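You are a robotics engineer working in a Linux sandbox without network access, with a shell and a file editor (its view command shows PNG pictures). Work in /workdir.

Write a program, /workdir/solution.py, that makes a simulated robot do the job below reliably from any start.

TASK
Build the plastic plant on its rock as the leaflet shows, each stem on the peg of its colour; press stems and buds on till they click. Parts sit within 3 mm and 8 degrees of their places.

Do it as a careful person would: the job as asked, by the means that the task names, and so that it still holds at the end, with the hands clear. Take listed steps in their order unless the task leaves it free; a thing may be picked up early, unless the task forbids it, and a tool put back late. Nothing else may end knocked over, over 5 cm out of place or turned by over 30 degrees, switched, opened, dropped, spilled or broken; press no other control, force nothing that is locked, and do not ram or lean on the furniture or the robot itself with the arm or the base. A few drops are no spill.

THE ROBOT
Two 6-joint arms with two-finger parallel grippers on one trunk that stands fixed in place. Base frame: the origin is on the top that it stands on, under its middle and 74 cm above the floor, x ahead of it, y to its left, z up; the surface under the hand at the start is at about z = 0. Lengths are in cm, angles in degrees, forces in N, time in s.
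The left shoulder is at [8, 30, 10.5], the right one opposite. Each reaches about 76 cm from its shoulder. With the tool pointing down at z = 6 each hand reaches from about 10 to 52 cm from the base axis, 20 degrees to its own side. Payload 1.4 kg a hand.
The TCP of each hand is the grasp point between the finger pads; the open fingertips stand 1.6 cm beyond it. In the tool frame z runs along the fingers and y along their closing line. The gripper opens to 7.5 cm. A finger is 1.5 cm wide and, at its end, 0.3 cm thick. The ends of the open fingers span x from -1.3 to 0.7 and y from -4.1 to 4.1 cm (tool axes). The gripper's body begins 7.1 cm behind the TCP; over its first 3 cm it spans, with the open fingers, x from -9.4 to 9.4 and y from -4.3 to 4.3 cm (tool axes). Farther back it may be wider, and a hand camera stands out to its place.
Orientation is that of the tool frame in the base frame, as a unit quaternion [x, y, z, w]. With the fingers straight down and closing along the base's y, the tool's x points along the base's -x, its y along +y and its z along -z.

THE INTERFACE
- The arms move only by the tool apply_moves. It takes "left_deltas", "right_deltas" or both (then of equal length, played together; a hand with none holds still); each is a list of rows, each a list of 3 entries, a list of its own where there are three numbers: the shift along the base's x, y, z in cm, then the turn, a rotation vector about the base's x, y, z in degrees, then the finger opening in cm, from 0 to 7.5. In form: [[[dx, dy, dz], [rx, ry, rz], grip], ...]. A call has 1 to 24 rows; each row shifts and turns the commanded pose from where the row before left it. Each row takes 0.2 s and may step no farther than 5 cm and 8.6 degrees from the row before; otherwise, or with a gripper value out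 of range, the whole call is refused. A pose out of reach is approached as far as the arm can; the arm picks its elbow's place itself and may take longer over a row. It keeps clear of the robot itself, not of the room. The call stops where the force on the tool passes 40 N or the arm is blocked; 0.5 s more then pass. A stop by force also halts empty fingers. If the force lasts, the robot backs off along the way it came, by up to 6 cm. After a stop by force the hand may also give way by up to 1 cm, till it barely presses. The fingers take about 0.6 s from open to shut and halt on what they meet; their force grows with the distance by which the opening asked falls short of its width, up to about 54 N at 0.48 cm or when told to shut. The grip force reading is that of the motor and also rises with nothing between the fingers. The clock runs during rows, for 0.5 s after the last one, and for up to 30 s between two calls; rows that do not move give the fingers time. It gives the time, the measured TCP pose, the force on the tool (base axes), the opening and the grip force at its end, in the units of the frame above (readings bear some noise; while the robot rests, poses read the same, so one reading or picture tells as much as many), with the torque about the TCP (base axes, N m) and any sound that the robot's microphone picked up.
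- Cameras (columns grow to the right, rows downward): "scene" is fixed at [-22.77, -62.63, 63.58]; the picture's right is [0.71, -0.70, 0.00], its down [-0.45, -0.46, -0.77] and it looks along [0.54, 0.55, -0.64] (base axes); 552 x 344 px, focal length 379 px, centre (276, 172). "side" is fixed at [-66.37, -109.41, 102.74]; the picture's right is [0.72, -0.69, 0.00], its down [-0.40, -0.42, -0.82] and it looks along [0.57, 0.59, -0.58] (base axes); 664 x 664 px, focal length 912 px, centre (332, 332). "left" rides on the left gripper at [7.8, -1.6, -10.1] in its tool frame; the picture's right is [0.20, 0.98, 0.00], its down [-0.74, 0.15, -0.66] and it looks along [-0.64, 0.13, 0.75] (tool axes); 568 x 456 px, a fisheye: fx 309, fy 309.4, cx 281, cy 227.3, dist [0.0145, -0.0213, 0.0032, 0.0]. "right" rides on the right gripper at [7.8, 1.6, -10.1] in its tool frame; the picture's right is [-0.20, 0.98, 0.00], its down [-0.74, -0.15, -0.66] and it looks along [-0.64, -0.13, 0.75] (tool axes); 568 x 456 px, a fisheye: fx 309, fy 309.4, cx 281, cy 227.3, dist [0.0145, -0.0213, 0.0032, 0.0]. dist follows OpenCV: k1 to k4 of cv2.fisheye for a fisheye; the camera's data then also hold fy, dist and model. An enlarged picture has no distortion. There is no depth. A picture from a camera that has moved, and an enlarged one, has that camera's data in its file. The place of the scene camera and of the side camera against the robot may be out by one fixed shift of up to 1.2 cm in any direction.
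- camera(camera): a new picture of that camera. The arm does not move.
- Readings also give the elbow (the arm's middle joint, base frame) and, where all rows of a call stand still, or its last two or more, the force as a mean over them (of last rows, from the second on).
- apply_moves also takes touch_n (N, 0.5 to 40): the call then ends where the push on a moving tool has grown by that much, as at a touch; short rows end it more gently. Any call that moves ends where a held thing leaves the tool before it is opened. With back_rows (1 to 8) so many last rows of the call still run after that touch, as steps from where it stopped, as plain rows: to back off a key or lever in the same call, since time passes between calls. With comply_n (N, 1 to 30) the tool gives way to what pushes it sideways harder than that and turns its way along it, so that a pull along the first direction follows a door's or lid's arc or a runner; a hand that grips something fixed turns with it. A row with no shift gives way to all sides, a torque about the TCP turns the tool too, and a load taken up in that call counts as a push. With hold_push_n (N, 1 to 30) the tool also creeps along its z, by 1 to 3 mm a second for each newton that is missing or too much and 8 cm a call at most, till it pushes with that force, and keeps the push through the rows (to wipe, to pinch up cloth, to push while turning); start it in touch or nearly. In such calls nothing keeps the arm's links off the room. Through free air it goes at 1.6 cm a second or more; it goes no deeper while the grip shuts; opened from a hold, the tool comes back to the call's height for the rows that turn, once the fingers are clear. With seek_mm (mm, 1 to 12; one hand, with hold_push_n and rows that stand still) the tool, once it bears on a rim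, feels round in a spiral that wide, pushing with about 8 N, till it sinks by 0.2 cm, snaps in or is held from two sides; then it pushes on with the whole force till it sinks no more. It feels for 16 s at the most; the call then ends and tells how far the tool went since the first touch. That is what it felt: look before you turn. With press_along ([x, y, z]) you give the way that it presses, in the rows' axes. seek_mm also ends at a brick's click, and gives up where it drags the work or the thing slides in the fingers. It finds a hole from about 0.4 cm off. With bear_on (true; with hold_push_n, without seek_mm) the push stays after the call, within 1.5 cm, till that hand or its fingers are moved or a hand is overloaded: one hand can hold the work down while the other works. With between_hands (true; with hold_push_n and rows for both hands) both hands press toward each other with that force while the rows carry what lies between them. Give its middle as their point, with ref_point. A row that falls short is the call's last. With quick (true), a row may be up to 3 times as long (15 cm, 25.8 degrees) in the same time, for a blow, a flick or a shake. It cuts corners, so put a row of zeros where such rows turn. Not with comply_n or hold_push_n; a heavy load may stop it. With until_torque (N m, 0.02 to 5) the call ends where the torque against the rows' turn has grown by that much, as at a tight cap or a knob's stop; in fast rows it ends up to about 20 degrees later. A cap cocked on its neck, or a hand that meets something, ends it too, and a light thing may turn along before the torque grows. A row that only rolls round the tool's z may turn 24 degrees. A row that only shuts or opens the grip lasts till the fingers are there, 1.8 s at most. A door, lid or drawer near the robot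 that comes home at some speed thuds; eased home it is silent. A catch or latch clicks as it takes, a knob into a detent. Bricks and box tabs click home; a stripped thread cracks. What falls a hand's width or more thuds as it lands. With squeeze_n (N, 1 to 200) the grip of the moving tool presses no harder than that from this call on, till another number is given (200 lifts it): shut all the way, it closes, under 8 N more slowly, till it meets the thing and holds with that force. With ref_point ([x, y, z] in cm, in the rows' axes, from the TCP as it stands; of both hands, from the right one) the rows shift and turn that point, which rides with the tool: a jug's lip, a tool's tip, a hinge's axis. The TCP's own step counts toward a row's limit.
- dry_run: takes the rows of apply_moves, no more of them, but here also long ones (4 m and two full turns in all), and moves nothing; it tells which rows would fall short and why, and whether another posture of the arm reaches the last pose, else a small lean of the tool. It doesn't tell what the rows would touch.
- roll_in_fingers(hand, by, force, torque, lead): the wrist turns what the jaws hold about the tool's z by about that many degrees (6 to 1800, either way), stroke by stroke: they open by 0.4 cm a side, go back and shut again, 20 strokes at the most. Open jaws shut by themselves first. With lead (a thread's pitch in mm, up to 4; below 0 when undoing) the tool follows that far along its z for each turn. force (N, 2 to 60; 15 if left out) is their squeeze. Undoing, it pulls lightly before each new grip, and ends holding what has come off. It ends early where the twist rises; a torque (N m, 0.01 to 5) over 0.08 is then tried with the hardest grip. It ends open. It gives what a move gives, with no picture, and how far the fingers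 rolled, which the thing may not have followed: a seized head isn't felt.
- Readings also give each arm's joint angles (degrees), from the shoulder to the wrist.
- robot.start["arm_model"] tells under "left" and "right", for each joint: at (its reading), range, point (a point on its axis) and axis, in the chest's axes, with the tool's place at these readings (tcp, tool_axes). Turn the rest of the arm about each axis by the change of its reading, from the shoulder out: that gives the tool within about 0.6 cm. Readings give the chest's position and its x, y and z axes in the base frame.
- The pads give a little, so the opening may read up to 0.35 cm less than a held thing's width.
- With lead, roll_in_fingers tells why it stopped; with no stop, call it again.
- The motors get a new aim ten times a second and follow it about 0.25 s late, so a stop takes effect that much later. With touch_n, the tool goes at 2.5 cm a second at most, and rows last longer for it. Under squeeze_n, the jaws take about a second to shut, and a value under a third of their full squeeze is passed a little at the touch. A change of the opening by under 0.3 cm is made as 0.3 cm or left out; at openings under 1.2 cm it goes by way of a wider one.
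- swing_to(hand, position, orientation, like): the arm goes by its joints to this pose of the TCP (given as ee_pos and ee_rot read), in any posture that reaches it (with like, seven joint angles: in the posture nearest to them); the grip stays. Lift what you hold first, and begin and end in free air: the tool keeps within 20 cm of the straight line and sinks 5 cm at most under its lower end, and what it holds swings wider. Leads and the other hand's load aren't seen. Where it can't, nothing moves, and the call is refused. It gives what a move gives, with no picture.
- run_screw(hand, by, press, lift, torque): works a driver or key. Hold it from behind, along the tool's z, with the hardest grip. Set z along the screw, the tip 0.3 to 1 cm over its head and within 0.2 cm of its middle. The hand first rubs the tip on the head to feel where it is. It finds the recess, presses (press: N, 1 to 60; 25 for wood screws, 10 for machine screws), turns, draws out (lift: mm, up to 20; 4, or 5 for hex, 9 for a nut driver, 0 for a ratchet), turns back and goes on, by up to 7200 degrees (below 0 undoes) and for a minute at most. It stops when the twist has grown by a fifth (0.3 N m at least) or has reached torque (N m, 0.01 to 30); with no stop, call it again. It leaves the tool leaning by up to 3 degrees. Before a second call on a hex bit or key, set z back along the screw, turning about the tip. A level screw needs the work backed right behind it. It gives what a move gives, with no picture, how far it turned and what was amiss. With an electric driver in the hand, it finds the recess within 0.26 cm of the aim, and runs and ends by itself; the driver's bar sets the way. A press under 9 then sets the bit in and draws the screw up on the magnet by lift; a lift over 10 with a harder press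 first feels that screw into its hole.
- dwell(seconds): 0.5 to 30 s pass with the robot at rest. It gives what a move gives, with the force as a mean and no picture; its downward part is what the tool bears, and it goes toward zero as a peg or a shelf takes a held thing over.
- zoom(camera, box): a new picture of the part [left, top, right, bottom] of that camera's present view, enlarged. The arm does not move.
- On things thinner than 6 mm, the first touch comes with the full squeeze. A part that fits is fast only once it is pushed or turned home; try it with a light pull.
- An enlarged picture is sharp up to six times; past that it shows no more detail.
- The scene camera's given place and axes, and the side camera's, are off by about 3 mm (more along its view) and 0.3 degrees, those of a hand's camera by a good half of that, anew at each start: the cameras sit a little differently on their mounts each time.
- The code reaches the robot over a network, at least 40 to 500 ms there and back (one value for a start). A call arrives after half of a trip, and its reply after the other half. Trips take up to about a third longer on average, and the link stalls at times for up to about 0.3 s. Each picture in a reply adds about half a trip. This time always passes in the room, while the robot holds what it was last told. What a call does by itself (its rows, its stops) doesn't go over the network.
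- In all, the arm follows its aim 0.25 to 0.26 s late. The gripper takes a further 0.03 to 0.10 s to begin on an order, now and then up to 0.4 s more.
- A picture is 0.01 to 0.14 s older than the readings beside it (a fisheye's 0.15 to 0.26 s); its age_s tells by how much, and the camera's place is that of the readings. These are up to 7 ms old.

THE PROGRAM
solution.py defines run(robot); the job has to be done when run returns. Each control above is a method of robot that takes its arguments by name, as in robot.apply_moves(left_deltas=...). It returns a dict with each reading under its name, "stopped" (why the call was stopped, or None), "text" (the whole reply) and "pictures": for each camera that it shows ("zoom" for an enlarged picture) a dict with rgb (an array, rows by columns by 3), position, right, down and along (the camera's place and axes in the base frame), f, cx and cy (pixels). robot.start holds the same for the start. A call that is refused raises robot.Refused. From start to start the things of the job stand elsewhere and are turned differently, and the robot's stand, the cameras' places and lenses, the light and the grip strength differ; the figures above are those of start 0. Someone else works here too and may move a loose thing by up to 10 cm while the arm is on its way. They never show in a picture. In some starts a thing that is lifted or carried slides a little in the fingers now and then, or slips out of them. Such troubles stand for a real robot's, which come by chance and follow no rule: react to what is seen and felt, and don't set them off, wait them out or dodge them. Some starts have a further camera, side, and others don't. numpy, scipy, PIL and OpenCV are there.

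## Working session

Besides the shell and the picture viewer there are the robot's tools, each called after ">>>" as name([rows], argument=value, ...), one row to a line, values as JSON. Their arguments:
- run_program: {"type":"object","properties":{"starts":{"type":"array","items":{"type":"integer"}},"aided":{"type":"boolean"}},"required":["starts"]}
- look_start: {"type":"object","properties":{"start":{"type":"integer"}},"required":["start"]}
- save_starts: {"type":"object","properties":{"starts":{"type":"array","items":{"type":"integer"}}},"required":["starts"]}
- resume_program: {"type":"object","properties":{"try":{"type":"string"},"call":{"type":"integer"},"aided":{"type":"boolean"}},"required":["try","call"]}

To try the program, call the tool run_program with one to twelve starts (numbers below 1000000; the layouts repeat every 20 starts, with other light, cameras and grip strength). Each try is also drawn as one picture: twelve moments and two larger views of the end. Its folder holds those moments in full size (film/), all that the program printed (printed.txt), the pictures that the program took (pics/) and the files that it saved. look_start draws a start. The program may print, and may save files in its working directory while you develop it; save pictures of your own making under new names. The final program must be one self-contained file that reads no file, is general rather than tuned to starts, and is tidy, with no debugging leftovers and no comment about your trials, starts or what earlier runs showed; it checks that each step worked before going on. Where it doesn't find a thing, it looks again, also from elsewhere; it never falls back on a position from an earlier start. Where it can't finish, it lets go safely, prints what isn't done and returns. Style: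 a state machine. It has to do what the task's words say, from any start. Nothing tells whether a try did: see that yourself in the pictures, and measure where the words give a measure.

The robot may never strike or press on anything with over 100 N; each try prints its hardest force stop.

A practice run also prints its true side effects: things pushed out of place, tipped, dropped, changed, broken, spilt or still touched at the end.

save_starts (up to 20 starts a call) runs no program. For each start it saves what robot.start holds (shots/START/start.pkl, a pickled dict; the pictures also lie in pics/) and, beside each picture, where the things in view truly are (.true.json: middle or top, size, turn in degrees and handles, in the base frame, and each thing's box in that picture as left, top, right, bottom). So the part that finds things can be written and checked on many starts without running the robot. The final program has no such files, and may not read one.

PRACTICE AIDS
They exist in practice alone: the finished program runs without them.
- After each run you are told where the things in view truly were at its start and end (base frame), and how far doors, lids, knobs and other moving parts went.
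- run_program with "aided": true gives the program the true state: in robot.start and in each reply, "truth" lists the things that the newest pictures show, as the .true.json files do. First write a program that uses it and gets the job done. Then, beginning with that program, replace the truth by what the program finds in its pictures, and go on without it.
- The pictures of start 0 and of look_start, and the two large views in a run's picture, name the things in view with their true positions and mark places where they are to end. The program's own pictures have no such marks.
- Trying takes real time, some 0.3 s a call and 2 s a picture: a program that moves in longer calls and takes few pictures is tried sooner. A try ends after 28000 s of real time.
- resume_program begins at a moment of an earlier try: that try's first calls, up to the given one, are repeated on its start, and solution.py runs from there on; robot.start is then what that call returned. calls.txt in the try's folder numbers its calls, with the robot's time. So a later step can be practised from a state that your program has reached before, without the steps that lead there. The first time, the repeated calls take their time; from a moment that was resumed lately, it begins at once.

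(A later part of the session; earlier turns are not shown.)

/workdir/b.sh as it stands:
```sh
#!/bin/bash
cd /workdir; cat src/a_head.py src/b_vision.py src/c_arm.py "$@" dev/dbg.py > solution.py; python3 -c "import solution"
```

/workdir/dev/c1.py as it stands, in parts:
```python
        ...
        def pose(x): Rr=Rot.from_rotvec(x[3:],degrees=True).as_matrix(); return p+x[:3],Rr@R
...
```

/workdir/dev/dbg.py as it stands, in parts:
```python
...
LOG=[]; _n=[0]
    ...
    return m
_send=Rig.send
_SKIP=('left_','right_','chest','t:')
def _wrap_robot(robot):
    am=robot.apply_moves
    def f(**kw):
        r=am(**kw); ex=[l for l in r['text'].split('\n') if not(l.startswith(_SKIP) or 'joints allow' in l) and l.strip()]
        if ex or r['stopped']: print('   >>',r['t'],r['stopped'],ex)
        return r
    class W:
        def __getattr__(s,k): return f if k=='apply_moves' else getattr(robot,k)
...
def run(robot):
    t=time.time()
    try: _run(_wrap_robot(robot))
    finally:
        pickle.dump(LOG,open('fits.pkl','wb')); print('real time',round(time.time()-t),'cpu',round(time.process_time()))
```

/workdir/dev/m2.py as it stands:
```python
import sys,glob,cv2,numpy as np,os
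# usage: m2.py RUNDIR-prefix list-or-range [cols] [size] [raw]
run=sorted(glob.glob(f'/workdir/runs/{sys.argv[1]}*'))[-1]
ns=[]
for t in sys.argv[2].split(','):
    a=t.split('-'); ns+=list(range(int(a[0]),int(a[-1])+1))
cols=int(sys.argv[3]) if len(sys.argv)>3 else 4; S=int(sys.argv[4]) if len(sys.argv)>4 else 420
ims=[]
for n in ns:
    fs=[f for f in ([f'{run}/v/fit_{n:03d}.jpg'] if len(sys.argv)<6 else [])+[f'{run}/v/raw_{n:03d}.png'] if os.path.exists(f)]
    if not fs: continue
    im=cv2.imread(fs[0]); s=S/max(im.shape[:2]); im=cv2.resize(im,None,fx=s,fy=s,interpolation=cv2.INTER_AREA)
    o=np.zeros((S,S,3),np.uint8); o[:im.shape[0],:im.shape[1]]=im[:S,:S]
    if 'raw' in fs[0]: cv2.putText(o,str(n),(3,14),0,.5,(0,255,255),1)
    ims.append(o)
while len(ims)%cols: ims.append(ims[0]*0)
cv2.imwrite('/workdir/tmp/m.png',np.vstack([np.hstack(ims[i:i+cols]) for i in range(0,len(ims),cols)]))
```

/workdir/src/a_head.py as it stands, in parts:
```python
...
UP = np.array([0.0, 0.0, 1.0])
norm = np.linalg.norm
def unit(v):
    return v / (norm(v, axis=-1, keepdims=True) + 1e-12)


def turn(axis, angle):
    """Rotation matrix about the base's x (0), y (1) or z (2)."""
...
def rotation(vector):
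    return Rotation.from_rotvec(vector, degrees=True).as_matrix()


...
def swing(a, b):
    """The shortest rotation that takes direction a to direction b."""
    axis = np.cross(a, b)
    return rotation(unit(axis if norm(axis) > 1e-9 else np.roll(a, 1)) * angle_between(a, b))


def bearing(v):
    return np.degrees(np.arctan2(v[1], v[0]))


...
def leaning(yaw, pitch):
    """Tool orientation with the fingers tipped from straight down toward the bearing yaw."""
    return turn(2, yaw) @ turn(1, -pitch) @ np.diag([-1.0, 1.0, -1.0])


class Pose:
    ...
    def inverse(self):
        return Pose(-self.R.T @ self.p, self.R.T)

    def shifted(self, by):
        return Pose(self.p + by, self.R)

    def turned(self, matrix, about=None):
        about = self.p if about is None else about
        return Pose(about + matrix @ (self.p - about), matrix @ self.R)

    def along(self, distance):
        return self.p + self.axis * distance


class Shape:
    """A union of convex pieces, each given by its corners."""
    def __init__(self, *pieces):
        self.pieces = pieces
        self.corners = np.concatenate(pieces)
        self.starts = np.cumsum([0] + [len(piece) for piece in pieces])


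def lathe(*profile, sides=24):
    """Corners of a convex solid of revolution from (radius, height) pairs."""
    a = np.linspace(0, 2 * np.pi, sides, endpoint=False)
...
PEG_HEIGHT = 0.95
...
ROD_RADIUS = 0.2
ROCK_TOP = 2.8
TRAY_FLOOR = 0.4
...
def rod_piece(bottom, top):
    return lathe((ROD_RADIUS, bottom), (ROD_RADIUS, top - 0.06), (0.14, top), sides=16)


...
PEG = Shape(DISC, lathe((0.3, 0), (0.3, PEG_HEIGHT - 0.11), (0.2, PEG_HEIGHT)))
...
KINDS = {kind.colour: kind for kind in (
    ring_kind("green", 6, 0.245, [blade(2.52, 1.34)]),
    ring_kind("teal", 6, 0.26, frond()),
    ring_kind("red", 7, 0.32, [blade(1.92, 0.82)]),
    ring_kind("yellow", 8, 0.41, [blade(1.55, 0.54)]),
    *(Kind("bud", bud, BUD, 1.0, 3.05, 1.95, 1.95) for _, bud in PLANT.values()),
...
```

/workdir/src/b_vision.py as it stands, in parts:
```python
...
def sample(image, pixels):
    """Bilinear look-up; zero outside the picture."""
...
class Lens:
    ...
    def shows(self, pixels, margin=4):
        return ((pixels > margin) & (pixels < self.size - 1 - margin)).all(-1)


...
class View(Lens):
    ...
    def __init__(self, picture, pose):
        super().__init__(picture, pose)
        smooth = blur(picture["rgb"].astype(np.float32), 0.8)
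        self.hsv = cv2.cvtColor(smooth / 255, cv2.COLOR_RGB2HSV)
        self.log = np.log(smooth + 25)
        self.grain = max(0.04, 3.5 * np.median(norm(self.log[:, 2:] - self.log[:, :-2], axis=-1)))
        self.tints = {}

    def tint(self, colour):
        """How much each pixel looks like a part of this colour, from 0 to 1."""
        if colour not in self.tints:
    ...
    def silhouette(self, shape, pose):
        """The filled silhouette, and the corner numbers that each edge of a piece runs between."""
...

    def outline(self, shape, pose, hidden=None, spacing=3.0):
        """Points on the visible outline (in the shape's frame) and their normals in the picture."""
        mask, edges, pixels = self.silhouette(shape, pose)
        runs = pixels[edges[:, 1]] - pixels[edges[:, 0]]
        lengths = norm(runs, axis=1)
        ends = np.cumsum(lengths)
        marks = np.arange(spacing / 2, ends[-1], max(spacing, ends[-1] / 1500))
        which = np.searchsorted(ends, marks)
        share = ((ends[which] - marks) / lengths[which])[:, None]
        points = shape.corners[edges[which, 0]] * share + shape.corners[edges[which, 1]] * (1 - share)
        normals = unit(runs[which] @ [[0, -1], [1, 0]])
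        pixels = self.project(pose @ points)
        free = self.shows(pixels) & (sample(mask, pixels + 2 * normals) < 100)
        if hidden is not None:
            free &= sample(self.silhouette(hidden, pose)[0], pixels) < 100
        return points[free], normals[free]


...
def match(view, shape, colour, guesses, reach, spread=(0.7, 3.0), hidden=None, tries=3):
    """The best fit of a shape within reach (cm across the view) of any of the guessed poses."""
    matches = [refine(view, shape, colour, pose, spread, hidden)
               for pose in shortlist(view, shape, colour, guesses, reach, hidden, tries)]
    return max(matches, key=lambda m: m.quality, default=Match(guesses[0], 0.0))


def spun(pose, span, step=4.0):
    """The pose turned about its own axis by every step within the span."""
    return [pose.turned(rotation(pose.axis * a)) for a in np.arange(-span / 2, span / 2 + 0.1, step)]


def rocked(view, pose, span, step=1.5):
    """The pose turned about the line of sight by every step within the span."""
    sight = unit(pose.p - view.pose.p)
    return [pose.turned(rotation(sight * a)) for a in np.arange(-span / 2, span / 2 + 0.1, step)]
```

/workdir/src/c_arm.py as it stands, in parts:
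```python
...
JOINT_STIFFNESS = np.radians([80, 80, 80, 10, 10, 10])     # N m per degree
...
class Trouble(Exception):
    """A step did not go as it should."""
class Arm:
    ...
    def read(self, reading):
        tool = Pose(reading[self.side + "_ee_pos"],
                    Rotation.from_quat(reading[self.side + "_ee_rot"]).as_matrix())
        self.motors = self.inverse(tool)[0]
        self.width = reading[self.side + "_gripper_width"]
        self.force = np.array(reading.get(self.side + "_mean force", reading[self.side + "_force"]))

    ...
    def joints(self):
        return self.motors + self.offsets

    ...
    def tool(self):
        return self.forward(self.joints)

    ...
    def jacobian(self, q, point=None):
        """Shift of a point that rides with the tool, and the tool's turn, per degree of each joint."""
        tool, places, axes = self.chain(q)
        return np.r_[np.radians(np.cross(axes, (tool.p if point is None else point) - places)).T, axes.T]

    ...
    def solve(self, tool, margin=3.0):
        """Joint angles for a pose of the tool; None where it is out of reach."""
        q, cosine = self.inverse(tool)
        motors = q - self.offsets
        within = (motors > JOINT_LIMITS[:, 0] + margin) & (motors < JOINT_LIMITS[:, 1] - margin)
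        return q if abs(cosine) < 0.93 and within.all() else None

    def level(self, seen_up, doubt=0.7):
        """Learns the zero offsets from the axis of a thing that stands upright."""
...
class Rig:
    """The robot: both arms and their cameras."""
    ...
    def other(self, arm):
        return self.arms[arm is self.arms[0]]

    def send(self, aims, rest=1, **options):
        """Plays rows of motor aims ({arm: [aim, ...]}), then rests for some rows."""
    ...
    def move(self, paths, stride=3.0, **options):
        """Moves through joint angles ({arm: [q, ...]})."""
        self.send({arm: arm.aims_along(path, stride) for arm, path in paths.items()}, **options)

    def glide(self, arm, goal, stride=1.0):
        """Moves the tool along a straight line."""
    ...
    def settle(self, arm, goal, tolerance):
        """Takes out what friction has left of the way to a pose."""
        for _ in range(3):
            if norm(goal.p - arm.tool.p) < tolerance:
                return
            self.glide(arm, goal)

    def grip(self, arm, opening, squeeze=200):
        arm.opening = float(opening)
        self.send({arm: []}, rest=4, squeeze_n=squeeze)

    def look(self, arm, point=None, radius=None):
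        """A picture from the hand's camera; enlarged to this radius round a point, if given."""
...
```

View /workdir/tmp/m.png

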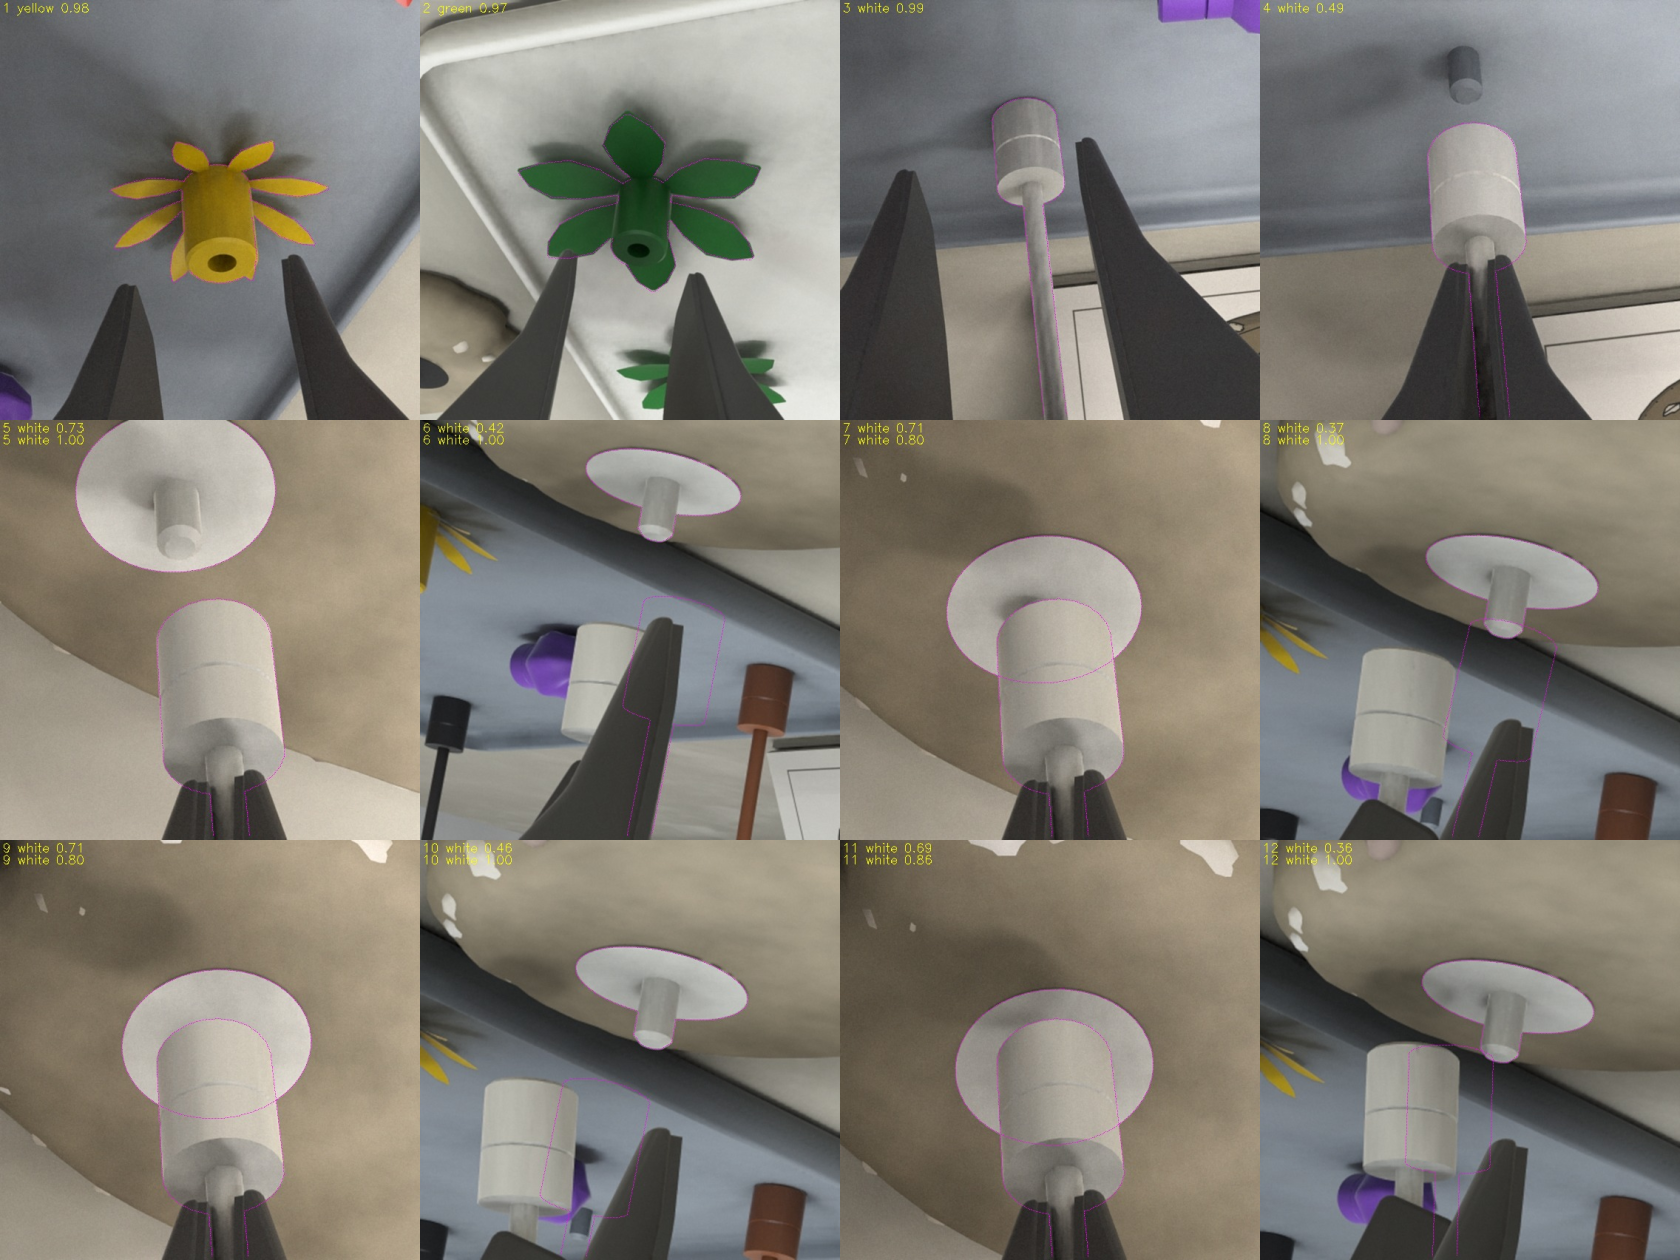

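```bash
cd /workdir && python3 dev/m2.py 012 13-16 4 420 && python3 -c "
import pickle,numpy as np
np.set_printoptions(precision=3,suppress=True,linewidth=200)
L=pickle.load(open('runs/012_start2/fits.pkl','rb'))
for e in L[:24]: print(e['n'],e['colour'],len(e['pieces'][0]) if e['pieces'] else None,e['pose'][0],e['pose'][1][:,2],round(e['q'],2),'cam',e['cam'][0])
"; cat runs/012_start2/calls.txt | cut -c1-150 | head -30
```

```text
1 yellow None [ 33.918 -14.551   0.266] [ 0.007 -0.003  1.   ] 0.98 cam [ 21.894 -19.358  11.829]
2 green None [26.959 19.102  0.307] [ 0.002 -0.031  1.   ] 0.97 cam [15.138 23.274 12.005]
3 white 48 [ 46.285 -22.963   0.211] [-0.08   0.     0.997] 0.99 cam [ 31.173 -23.802  12.036]
4 white 48 [ 46.044 -22.94    2.868] [-0.061 -0.003  0.998] 0.49 cam [ 34.734 -23.287  13.59 ]
5 white 48 [32.872 -4.708  4.718] [-0.046 -0.037  0.998] 0.73 cam [ 23.456 -11.428  15.27 ]
6 white 48 [33.296 -4.267  4.189] [-0.036 -0.024  0.999] 0.42 cam [18.487 13.791 11.159]
5 white 80 [33.302 -4.797  1.819] [ 0.002 -0.003  1.   ] 1.0 cam [ 23.456 -11.428  15.27 ]
6 white 80 [32.947 -4.914  1.95 ] [-0.008 -0.012  1.   ] 1.0 cam [18.487 13.791 11.159]
7 white 48 [32.256 -5.499  3.675] [-0.031 -0.028  0.999] 0.71 cam [ 23.112 -11.993  14.574]
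8 white 48 [33.318 -5.098  2.832] [-0.049 -0.062  0.997] 0.37 cam [18.476 13.791 11.139]
7 white 80 [33.357 -4.833  1.881] [ 0.    -0.006  1.   ] 0.8 cam [ 23.112 -11.993  14.574]
8 white 80 [32.967 -4.914  1.966] [-0.009 -0.012  1.   ] 1.0 cam [18.476 13.791 11.139]
9 white 48 [32.02  -5.813  3.911] [0.023 0.007 1.   ] 0.71 cam [ 23.472 -11.882  15.502]
10 white 48 [32.922 -5.872  3.603] [-0.035 -0.019  0.999] 0.46 cam [18.477 13.805 11.134]
9 white 80 [33.325 -4.814  1.812] [ 0.006 -0.007  1.   ] 0.8 cam [ 23.472 -11.882  15.502]
10 white 80 [32.948 -4.921  1.948] [-0.008 -0.012  1.   ] 1.0 cam [18.477 13.805 11.134]
11 white 48 [32.267 -5.593  3.073] [0.046 0.025 0.999] 0.69 cam [ 23.996 -11.462  14.968]
12 white 48 [33.501 -6.91   2.408] [0.122 0.042 0.992] 0.36 cam [18.467 13.795 11.124]
11 white 80 [33.281 -4.879  1.801] [ 0.011 -0.004  1.   ] 0.86 cam [ 23.996 -11.462  14.968]
12 white 80 [32.958 -4.933  1.966] [-0.008 -0.012  1.   ] 1.0 cam [18.467 13.795 11.124]
13 white 48 [32.596 -5.37   2.741] [-0.05  -0.043  0.998] 0.7 cam [ 23.255 -11.99   13.4  ]
14 white 48 [32.27  -5.629  2.751] [ 0.033 -0.024  0.999] 0.78 cam [18.447 13.805 11.094]
13 white 80 [33.289 -4.733  1.88 ] [-0.003 -0.005  1.   ] 0.8 cam [ 23.255 -11.99   13.4  ]
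14 white 80 [32.983 -4.939  1.965] [-0.008 -0.011  1.   ] 1.0 cam [18.447 13.805 11.094]
1 3.5 s apply_moves
2 7.1 s apply_moves
3 7.4 s zoom
4 10.2 s apply_moves
5 14.4 s apply_moves
6 14.7 s zoom
7 17.5 s apply_moves
8 21.1 s apply_moves
9 24.6 s apply_moves
10 24.9 s zoom
11 26.9 s apply_moves
12 28.7 s apply_moves
13 30.1 s apply_moves
14 31.3 s apply_moves
15 32.5 s apply_moves
16 34.4 s apply_moves
17 36.2 s apply_moves
18 36.5 s zoom
19 40.8 s apply_moves
20 41.1 s zoom
21 41.6 s zoom
22 43.5 s apply_moves
23 43.8 s zoom
24 44.4 s zoom
25 46.5 s apply_moves
26 46.9 s zoom
27 47.3 s zoom
28 49.1 s apply_moves
29 49.4 s zoom
30 49.8 s zoom
```

View /workdir/tmp/m.png

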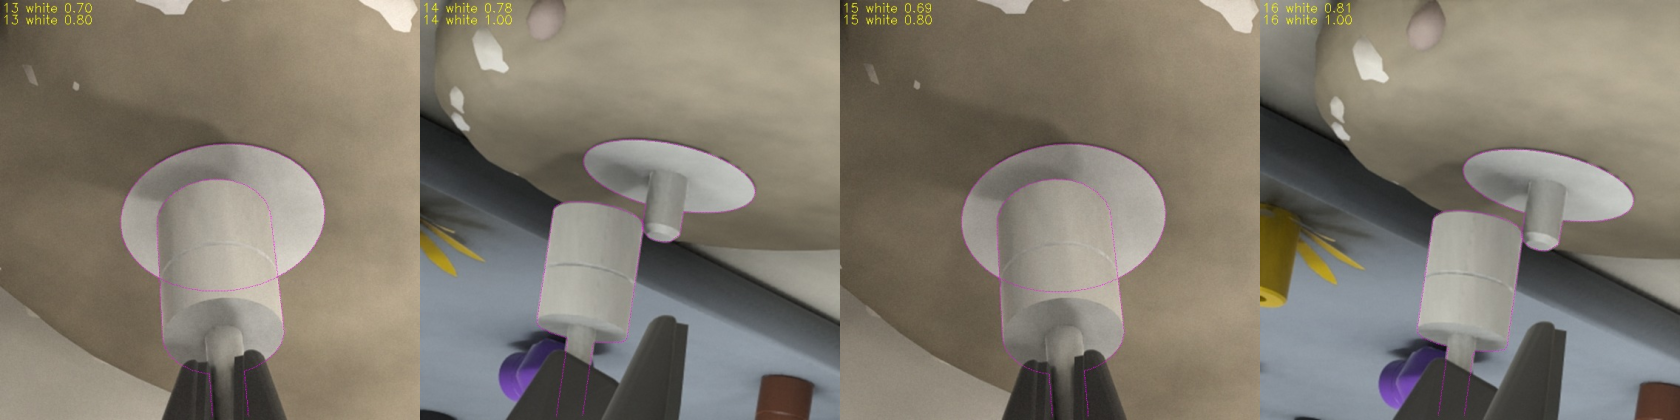

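```bash
cd /workdir && python3 - <<'E'
import re
p='src/b_vision.py'; s=open(p).read()
s=s.replace("""        self.tints = {}

""","""        self.tints = {}
        self.covered = np.zeros(self.size[::-1], np.uint8)

""")
s=s.replace("""    def outline(self, shape""","""    def cover(self, shape, pose):
        \"\"\"Marks the part of the picture that this shape hides from later fits.\"\"\"
        self.covered |= cv2.dilate(self.silhouette(shape, pose)[0], np.ones((7, 7)))

    def outline(self, shape""")
s=s.replace("""        free = self.shows(pixels) & (sample(mask, pixels + 2 * normals) < 100)
""","""        free = self.shows(pixels) & (sample(mask, pixels + 2 * normals) < 100)
        free &= sample(self.covered, pixels) < 100
""")
open(p,'w').write(s)
p='src/a_head.py'; s=open(p).read()
s=s.replace("ROCK_TOP = 2.8","ROCK_TOP = 1.9")
s=s.replace("""        self.starts = np.cumsum([0] + [len(piece) for piece in pieces])
""","""        self.starts = np.cumsum([0] + [len(piece) for piece in pieces])

    def placed(self, pose):
        return Shape(*[pose @ piece for piece in self.pieces])
""")
open(p,'w').write(s)
p='dev/dbg.py'; s=open(p).read()
s=s.replace("""_send=Rig.send
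""","""_send=Rig.send
MOVES=[]
def _s(self,aims,rest=1,**o):
    b={a.side:(a.aim.copy(),a.motors.copy()) for a in aims}
    try: _send(self,aims,rest,**o)
    finally:
        for a in aims: MOVES.append(dict(side=a.side,aim0=b[a.side][0],m0=b[a.side][1],aims=np.array(aims[a]),aim=a.aim.copy(),m=a.motors.copy(),force=a.force.copy(),width=a.width,n=_n[0]))
Rig.send=_s
""").replace("pickle.dump(LOG,open('fits.pkl','wb'));","pickle.dump(LOG,open('fits.pkl','wb')); pickle.dump(MOVES,open('moves.pkl','wb'));")
open(p,'w').write(s)
E
cat > dev/x2.py <<'E'

def fingers(width):
    side=[(0.72,1.62,.32),(-.58,1.62,.32),(-4.5,-2.8,1.3),(.72,-2.8,1.3)]
    return Shape(*[np.array([[x,s*(width/2+t*k),z] for x,z,t in side for k in(0,1)]) for s in(1,-1)])
def held_frame(kind,theta):
    R=leaning(0,theta).T
    return Pose(np.array([0.05,0,1.0 if kind.form=='ring' else 0.6])-R[:,2]*kind.grip_height,R)
def watch_q(arm,target,el,dist=25,dyaw=0):
    yaw=bearing(target-arm.base)+dyaw; R=leaning(yaw,90-el-19)
    d=turn(2,yaw)@turn(1,el)@[1,0,0]; return arm.solve(Pose(target-d*dist-R@arm.mount.p,R))
def high(rig,arm,z=19):
    t=arm.tool; yaw=bearing(t.p-arm.base); r=min(norm((t.p-arm.base)[:2]),30)
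    return arm.solve(Pose(np.r_[arm.base[:2],z]+turn(2,yaw)@[r,0,0],leaning(yaw,25)))
def home(arm): return arm.solve(Pose([28,-29*arm.sign,19],leaning(0,25)))
def pick(rig,arm,kind,pos,theta,yaw=None):
    yaw=bearing(pos-arm.base) if yaw is None else yaw
    H=held_frame(kind,theta); part=Pose(pos,turn(2,yaw)); tool=part@H.inverse()
    arm.opening=kind.grip_width+(2.2 if kind.form=='stem' else 1.0)
    back=-tool.axis*3.0 if kind.form!='stem' else turn(2,yaw)@[-3.5,0,1.0]
    rig.move({arm:[arm.solve(tool.shifted(back+[0,0,8] if kind.form!='stem' else back*2+[0,0,5])),arm.solve(tool.shifted(back))]},rest=2)
    v=rig.look(arm,part.along(min(kind.height/2,2.5)),kind.radius+1.5 if kind.form!='stem' else 4)
    v.cover(fingers(arm.width),arm.tool)
    m=match(v,kind.shape,kind.colour,spun(part,kind.period) if kind.period else rocked(v,part,6),2.0,(.7,3 if kind.period else 1))
    print('seen',kind.colour,m.pose.p,m.pose.axis,round(m.quality,2))
    if kind.form=='ring':
        rel=arm.tool.inverse()@m.pose; arm.level(m.pose.axis); m.pose=arm.tool@rel; print('  offsets',arm.offsets,m.pose.p,m.pose.axis)
    part=Pose(m.pose.p,turn(2,yaw)); tool=part@H.inverse()
    return m.pose.turned(swing(m.pose.axis,UP)),tool,back
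def take(rig,arm,kind,seen,tool,back,squeeze=200):
    rig.glide(arm,tool.shifted(back*.6)); rig.glide(arm,tool); e=arm.tool.p-tool.p; rig.settle(arm,tool,.12); print(' err',e,arm.tool.p-tool.p)
    rig.grip(arm,0,squeeze)
    held=arm.tool.inverse()@seen
    rig.glide(arm,arm.tool.shifted(UP*3))
    g=arm.tool@held; v=rig.look(arm,g.along(min(kind.height/2,1.5)),kind.radius+.7 if kind.form!='stem' else 3)
    v.cover(fingers(arm.width),arm.tool)
    m=match(v,kind.shape,kind.colour,spun(g,8) if kind.period else rocked(v,g,9),0.7,(.3,2))
    h2=arm.tool.inverse()@m.pose; print('held',held.p,held.axis,'->',h2.p,h2.axis,round(m.quality,2),'width',arm.width)
    return h2
def offset(views,parts,targets):
    A=[];b=[];N=[];T=[]
    for i,(v,m,t) in enumerate(zip(views,parts,targets)):
        r=unit(t.p-v.pose.p); n=unit(np.cross(r,t.axis)); A.append(n); b.append(n@(t.p-m.p)); N.append(np.cross(m.axis,n)); T.append(-np.degrees(n@m.axis))
        if i: w=np.cross(n,r); A.append(w); b.append(w@(t.p-m.p))
    return np.linalg.solve(A,b),np.linalg.solve(N+[parts[0].axis],T+[0])
def align(rig,arm,eye,kind,held,tshape,tcol,obs_t,gap=.4,rounds=10):
    own_t=obs_t; reach=1.5; delta=np.zeros(3)
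    for it in range(rounds):
        g=arm.tool@held; rad=max(kind.radius+.4,2.6); hid=fingers(arm.width).placed(held.inverse())
        v1=rig.look(arm,g.p-UP*.5,rad); v2=rig.look(eye,g.p+delta,rad+(1.0 if it==0 else 0))
        m1=match(v1,kind.shape,kind.colour,[g] if kind.period else rocked(v1,g,3),.4,(.2,1.5),hid)
        g2=m1.pose.shifted(delta)
        m2=match(v2,kind.shape,kind.colour,spun(g2,8) if kind.period else rocked(v2,g2,6),reach,(.7,2),hid); delta=m2.pose.p-m1.pose.p
        for v,m in((v1,m1),(v2,m2)): v.cover(kind.shape,m.pose); v.cover(hid,m.pose)
        t1=match(v1,tshape,tcol,rocked(v1,own_t,3),reach,(.5,1.5)); t2=match(v2,tshape,tcol,rocked(v2,obs_t,3),reach,(.5,1.5)); obs_t=t2.pose; reach=.6
        D,w=offset([v1,v2],[m1.pose,m2.pose],[t1.pose,t2.pose]); own_t=Pose(m1.pose.p+D)
        J=arm.jacobian(arm.joints,m1.pose.p); dq=np.linalg.solve(J[:3,[3,4,1]],D); land=J[:3,[3,4]]@dq[:2]
        print(it,'D',D,'w',w[:2].round(1),'land',land,'q',np.round([m1.quality,m2.quality,t1.quality,t2.quality],2),'delta',delta)
        if -D[2]<.12: rig.glide(arm,arm.tool.shifted(UP*(D[2]+gap)))
        elif norm(land)>.4 or norm(w)>2.0 or -D[2]>.8:
            goal=arm.tool.turned(rotation(w),m1.pose.p).shifted(D+UP*gap); rig.glide(arm,goal); print('   coarse err',arm.tool.p-goal.p)
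        elif norm(land)>.04:
            q=arm.joints.copy(); q[3:5]+=dq[:2]; q0=arm.joints; rig.move({arm:[q]}); print('   fine',dq[:2],arm.joints-q0)
        else: return held,dq[2],J,(v2,m2.pose,t2.pose)
    raise Trouble('no alignment')
def depth(rig,eye,k,guess,tip,hid=None,reach=1.0):
    v=rig.look(eye,guess.p,max(k.radius+.6,2.6)); m=match(v,k.shape,k.colour,[guess],reach,(.2,2),hid); print('  depth',tip.p-m.pose.p,m.pose.axis,round(m.quality,2)); return m.pose
def mate(rig,arm,k,held,tshape,tcol,tip,theta,el):
    eye=rig.other(arm); eye.opening=7.5
    yaw=bearing(tip.p-arm.base); goal=Pose(tip.along(1.2),turn(2,yaw))@held_frame(k,theta).inverse()
    up=max(2,19-goal.p[2])
    rig.move({eye:[high(rig,eye),watch_q(eye,tip.p,el)],arm:[high(rig,arm),arm.solve(goal.shifted(UP*up)),arm.solve(goal.shifted(UP*1)),arm.solve(goal)]},rest=2)
    held,d1,J,(v2,m2,tip)=align(rig,arm,eye,k,held,tshape,tcol,tip)
    print('ALIGNED',arm.tool.p,arm.force); hid=fingers(arm.width).placed(held.inverse())
    q=arm.joints.copy(); q[1]+=d1+.3/-J[2,1]; z0=arm.tool.p.copy()
    rig.move({arm:[q]},stride=.3,rest=3); print('down',arm.tool.p-z0,arm.force,arm.aim-arm.motors)
    m2=depth(rig,eye,k,m2.shifted(arm.tool.p-z0),tip,hid)
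    if k.form=='ring':
        rig.glide(arm,arm.tool.shifted(-UP*1.0),.3); print('down',arm.tool.p-z0,arm.force,arm.aim-arm.motors); m2=depth(rig,eye,k,m2.shifted(-UP),tip,hid)
    else:
        q0=arm.motors.copy(); a0=arm.aim.copy(); J=arm.jacobian(arm.joints,(arm.tool@held).p); rig.clicked=False
        for F in (3,6,9,12,15,18,21,24,27):
            rig.send({arm:[a0+arm.motors-q0+np.degrees(J[:3].T@[0,0,-F])/100/JOINT_STIFFNESS]},rest=3); print(F,arm.tool.p-z0,arm.force,arm.motors-q0,arm.width)
            if rig.clicked: break
        m2=depth(rig,eye,k,m2.shifted(-UP*.3),tip,hid)
        rig.send({arm:[(arm.aim+arm.motors)/2,arm.motors.copy()]},rest=2); print(arm.tool.p-z0,arm.force)
    rig.grip(arm,k.grip_width+1.5); rig.glide(arm,arm.tool.shifted(turn(2,yaw)@[-4,0,2]))
    rig.look(eye)
    if k.form!='ring': depth(rig,eye,k,m2,tip)
    return tip
PEGTIP=PEG.placed(Pose([0,0,-PEG_HEIGHT]))
def run(robot):
    rig=Rig(robot); L,R=rig.arms
    rig.move({a:[home(a)] for a in rig.arms})
    pick(rig,R,KINDS['yellow'],np.array([33.8,-14.7,.4]),22)
    rig.glide(R,R.tool.shifted(UP*8),3)
    pick(rig,L,KINDS['green'],np.array([27,18.8,.4]),22)
    rig.glide(L,L.tool.shifted(UP*8),3)
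    k=KINDS['white']
    held=take(rig,R,k,*pick(rig,R,k,np.array([46,-22.7,.4]),22))
    tip=mate(rig,R,k,held,PEGTIP,'white',Pose([33,-5,2.8]),22,20)
    top=Pose(tip.p+UP*(k.height-PEG_HEIGHT))
    for i,(arm,c,p) in enumerate(((L,'green',[27,18.8,.4]),(R,'red',[26.6,-14.6,.4]),(R,'yellow',[33.8,-14.7,.4]))):
        k=KINDS[c]; rig.move({a:[high(rig,a),home(a)] for a in rig.arms})
        held=take(rig,arm,k,*pick(rig,arm,k,np.array(p),22),squeeze=20)
        mate(rig,arm,k,held,Shape(rod_piece(-(6.3-1.8*i),0)),'white',top,22,5)
    k=KINDS['orange']; arm=R; rig.move({a:[high(rig,a),home(a)] for a in rig.arms})
    held=take(rig,arm,k,*pick(rig,arm,k,np.array([39.6,-32.3,.4]),22))
    mate(rig,arm,k,held,Shape(rod_piece(-.9,0)),'white',top,22,5)
    rig.move({a:[high(rig,a),home(a)] for a in rig.arms})
E
./b.sh dev/x2.py
```

```text
(no output)
```

>>> run_program(starts=[2])

```text
start 2: the program crashed; ended at 80 s after 58 calls; force stops 0; side effects: stem short is still touched; picture: runs/013_start2/film.png
truly, at the start (base frame, cm): cast rock base middle [33.0, 2.0, 1.4], turned -90.0 degrees; broad green leaf ring middle [45.0, 18.8, 1.3], turned 90.0 degrees; feathery teal leaf ring middle [45.0, 26.7, 1.3], turned 113.0 degrees; feathery teal leaf ring middle [36.0, 26.7, 1.3], turned 136.0 degrees; red leaf ring middle [33.7, -22.7, 1.3], turned 159.0 degrees; small yellow leaf ring middle [33.8, -30.7, 1.3], turned -178.0 degrees; broad green leaf ring middle [36.0, 34.6, 1.3], turned 101.0 degrees; broad green leaf ring middle [36.0, 18.8, 1.3], turned 124.0 degrees; feathery teal leaf ring middle [27.0, 34.6, 1.3], turned 147.0 degrees; feathery teal leaf ring middle [27.0, 26.7, 1.3], turned 170.0 degrees; red leaf ring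 middle [15.5, -33.1, 0.9], turned -100.0 degrees; small yellow leaf ring middle [33.8, -14.7, 1.3], turned -144.0 degrees; broad green leaf ring middle [27.0, 18.8, 1.3], turned 112.0 degrees; red leaf ring middle [26.6, -14.6, 1.3], turned 135.0 degrees; small yellow leaf ring middle [26.7, -22.7, 1.3], turned 158.0 degrees; black plant stem middle [46.0, -30.7, 6.3], turned -90.0 degrees
truly, at the end (base frame, cm): cast rock base middle [33.0, 2.0, 1.4], turned -90.0 degrees; broad green leaf ring middle [45.0, 18.8, 1.3], turned 90.0 degrees; feathery teal leaf ring middle [45.0, 26.7, 1.3], turned 113.0 degrees; feathery teal leaf ring middle [36.0, 26.7, 1.3], turned 136.0 degrees; red leaf ring middle [33.7, -22.7, 1.3], turned 159.0 degrees; small yellow leaf ring middle [33.8, -30.8, 1.3], turned -178.0 degrees; broad green leaf ring middle [36.0, 34.6, 1.3], turned 101.0 degrees; broad green leaf ring middle [36.0, 18.8, 1.3], turned 124.0 degrees; feathery teal leaf ring middle [27.0, 34.6, 1.3], turned 147.0 degrees; feathery teal leaf ring middle [27.0, 26.7, 1.3], turned 170.0 degrees; red leaf ring middle [15.5, -33.1, 0.9], turned -100.0 degrees; small yellow leaf ring middle [33.8, -14.8, 1.3], turned -144.0 degrees; broad green leaf ring middle [27.0, 18.8, 1.3], turned 112.0 degrees; red leaf ring middle [26.7, -14.7, 1.3], turned 135.0 degrees; small yellow leaf ring middle [26.7, -22.8, 1.3], turned 158.0 degrees; black plant stem middle [46.0, -30.8, 6.3], turned -90.0 degrees
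nd [-0.03  0.02 -0.  ] q [0.91 0.91 1.   0.99] delta [-0.23 -0.13  0.07]
ALIGNED [33.13 -4.83  7.  ] [0.9 0.4 1.6]
down [-0.13 -0.11 -0.48] [-0.77  0.6   2.24] [-0.11  1.23  0.3   1.04 -0.55  0.29]
  depth [0.07 0.08 0.12] [ 0.02 -0.03  1.  ] 0.9
3 [-0.08 -0.08 -1.12] [-0.12  0.57  2.73] [-0.12  0.9   0.29 -0.66 -0.25 -0.08] 0.32
6 [-0.13 -0.06 -1.31] [0.7  1.09 8.77] [-0.1   1.23  0.26 -0.63 -0.36 -0.  ] 0.32
9 [-0.2  -0.03 -1.38] [-0.5  -0.71 11.26] [-0.01  1.3   0.33 -0.66 -0.37  0.09] 0.32
   >> 71.1 None ['heard: snap']
12 [-0.24 -0.05 -1.53] [-1.59 -0.63 14.89] [-0.05  1.56  0.29 -0.57 -0.52 -0.03] 0.32
15 [-0.29 -0.16 -1.62] [-2.37 -0.94 17.69] [-0.11  1.6   0.41 -0.47 -0.54 -0.2 ] 0.32
18 [-0.39 -0.13 -1.69] [-2.31 -1.24 20.99] [ 0.03  1.85  0.2  -0.13 -0.52 -0.14] 0.32
21 [-0.56 -0.23 -2.11] [-1.58 -0.96 22.49] [ 0.14  2.34  0.46 -0.11 -0.44 -0.17] 0.32
24 [-0.63 -0.37 -2.29] [-0.75  0.07 26.07] [-0.02  2.43  0.73 -0.13 -0.6  -0.25] 0.32
27 [-0.67 -0.39 -2.34] [ 0.7   1.37 29.55] [ 0.04  2.5   0.73 -0.05 -0.54 -0.32] 0.32
  depth [ 0.09 -0.03  0.95] [ 0.03 -0.03  1.  ] 0.87
real time 87 cpu 6
Traceback (most recent call last):
  File "solution.py", line 773, in run
    try: _run(_wrap_robot(robot))
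         ~~~~^^^^^^^^^^^^^^^^^^^^
  File "solution.py", line 717, in run
    tip=mate(rig,R,k,held,PEGTIP,'white',Pose([33,-5,2.8]),22,20)
  File "solution.py", line 702, in mate
    rig.send({arm:[(arm.aim+arm.motors)/2,arm.motors.copy()]},rest=2); print(arm.tool.p-z0,arm.force)
    ~~~~~~~~^^^^^^^^^^^^^^^^^^^^^^^^^^^^^^^^^^^^^^^^^^^^^^^^^^^^^^^^^
  File "solution.py", line 756, in _s
    try: _send(self,aims,rest,**o)
         ~~~~~^^^^^^^^^^^^^^^^^^^^
  File "solution.py", line 570, in send
    reply = self.robot.apply_moves(**options, **{
  File "solution.py", line 764, in f
    r=am(**kw); ex=[l for l in r['text'].split('\n') if not(l.startswith(_SKIP) or 'joints allow' in l) and l.strip()]
Refused: row 1 steps farther than a row can; nothing moved
```

```bash
cd /workdir && head -32 runs/013_start2/printed.txt; ls runs/013_start2/v | tail -3; python3 dev/m2.py 013 5,6,13,14,21-24 4 420
```

```text
seen yellow [ 33.96 -14.57   0.24] [ 0.01 -0.    1.  ] 0.97
  offsets [ 0.15 -0.15  0.14 -0.19  0.25 -0.11] [ 34.   -14.58   0.27] [ 0. -0.  1.]
seen green [26.94 19.1   0.3 ] [ 0.   -0.03  1.  ] 0.99
  offsets [-0.7  -0.58  0.54 -0.72 -1.24  0.52] [26.96 18.84  0.3 ] [ 0.   -0.01  1.  ]
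seen white [ 46.3  -22.88   0.16] [-0.02  0.    1.  ] 0.97
 err [-0.02 -0.06  0.04] [-0.02 -0.06  0.04]
held [ 1.42 -0.01  4.03] [-0.37  0.01 -0.93] -> [ 1.36 -0.21  3.93] [-0.34  0.   -0.94] 0.86 width 0.32
0 D [ 0.25  0.29 -1.4 ] w [0.5 0.2] land [0.45 0.48 0.12] q [0.87 0.96 1.   1.  ] delta [-0.25 -0.22  0.04]
   coarse err [ 0.03 -0.05  0.14]
1 D [-0.01  0.03 -0.6 ] w [ 0.4 -0. ] land [0.08 0.12 0.03] q [0.9  0.95 1.   1.  ] delta [-0.28 -0.07  0.09]
   fine [-0.28 -0.09] [ 0.    0.1  -0.08  0.12  0.08  0.1 ]
2 D [-0.    0.05 -0.59] w [0.4 0. ] land [0.09 0.14 0.03] q [0.9  0.95 1.   1.  ] delta [-0.25 -0.11  0.06]
   fine [-0.33 -0.12] [-0.08  0.08  0.07 -0.19 -0.16 -0.16]
3 D [-0.03  0.05 -0.58] w [0.3 0.1] land [0.06 0.14 0.03] q [0.9  0.94 1.   1.  ] delta [-0.31 -0.15  0.08]
   fine [-0.28 -0.16] [-0.04  0.08  0.01 -0.28 -0.18 -0.01]
4 D [-0.11 -0.15 -0.55] w [-0.2 -0. ] land [-0.03 -0.08 -0.01] q [0.89 0.94 1.   1.  ] delta [-0.24 -0.04  0.07]
   fine [0.16 0.1 ] [-0.    0.07  0.38  0.15  0.28  0.09]
5 D [ 0.11  0.15 -0.34] w [ 0.4 -0.6] land [0.17 0.2  0.05] q [0.89 0.93 1.   0.97] delta [-0.3  -0.06  0.13]
   fine [-0.54 -0.08] [ 0.02  0.    0.1  -0.81 -0.21  0.02]
6 D [-0.15 -0.09 -0.36] w [-0.   0.3] land [-0.1  -0.04 -0.02] q [0.9  0.93 1.   0.99] delta [-0.21 -0.14  0.09]
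   fine [ 0.21 -0.1 ] [-0.05  0.01  0.07 -0.02 -0.17 -0.02]
7 D [-0.12 -0.08 -0.35] w [-0.1  0.2] land [-0.07 -0.03 -0.01] q [0.91 0.92 1.   0.95] delta [-0.23 -0.12  0.07]
   fine [ 0.15 -0.06] [ 0.03  0.09 -0.02  0.08  0.07  0.01]
8 D [-0.1  -0.05 -0.33] w [ 0.  -0.2] land [-0.05 -0.01 -0.01] q [0.9  0.92 1.   0.96] delta [-0.22 -0.13  0.09]
   fine [ 0.08 -0.08] [-0.01 -0.03  0.11 -0.08 -0.   -0.01]
9 D [-0.08 -0.02 -0.32] w [-0.   0.1] land [-0.03  0.02 -0.  ] q [0.91 0.91 1.   0.99] delta [-0.23 -0.13  0.07]
ALIGNED [33.13 -4.83  7.  ] [0.9 0.4 1.6]
down [-0.13 -0.11 -0.48] [-0.77  0.6   2.24] [-0.11  1.23  0.3   1.04 -0.55  0.29]
  depth [0.07 0.08 0.12] [ 0.02 -0.03  1.  ] 0.9
3 [-0.08 -0.08 -1.12] [-0.12  0.57  2.73] [-0.12  0.9   0.29 -0.66 -0.25 -0.08] 0.32
6 [-0.13 -0.06 -1.31] [0.7  1.09 8.77] [-0.1   1.23  0.26 -0.63 -0.36 -0.  ] 0.32
9 [-0.2  -0.03 -1.38] [-0.5  -0.71 11.26] [-0.01  1.3   0.33 -0.66 -0.37  0.09] 0.32
raw_024.png
raw_025.png
raw_026.png
```

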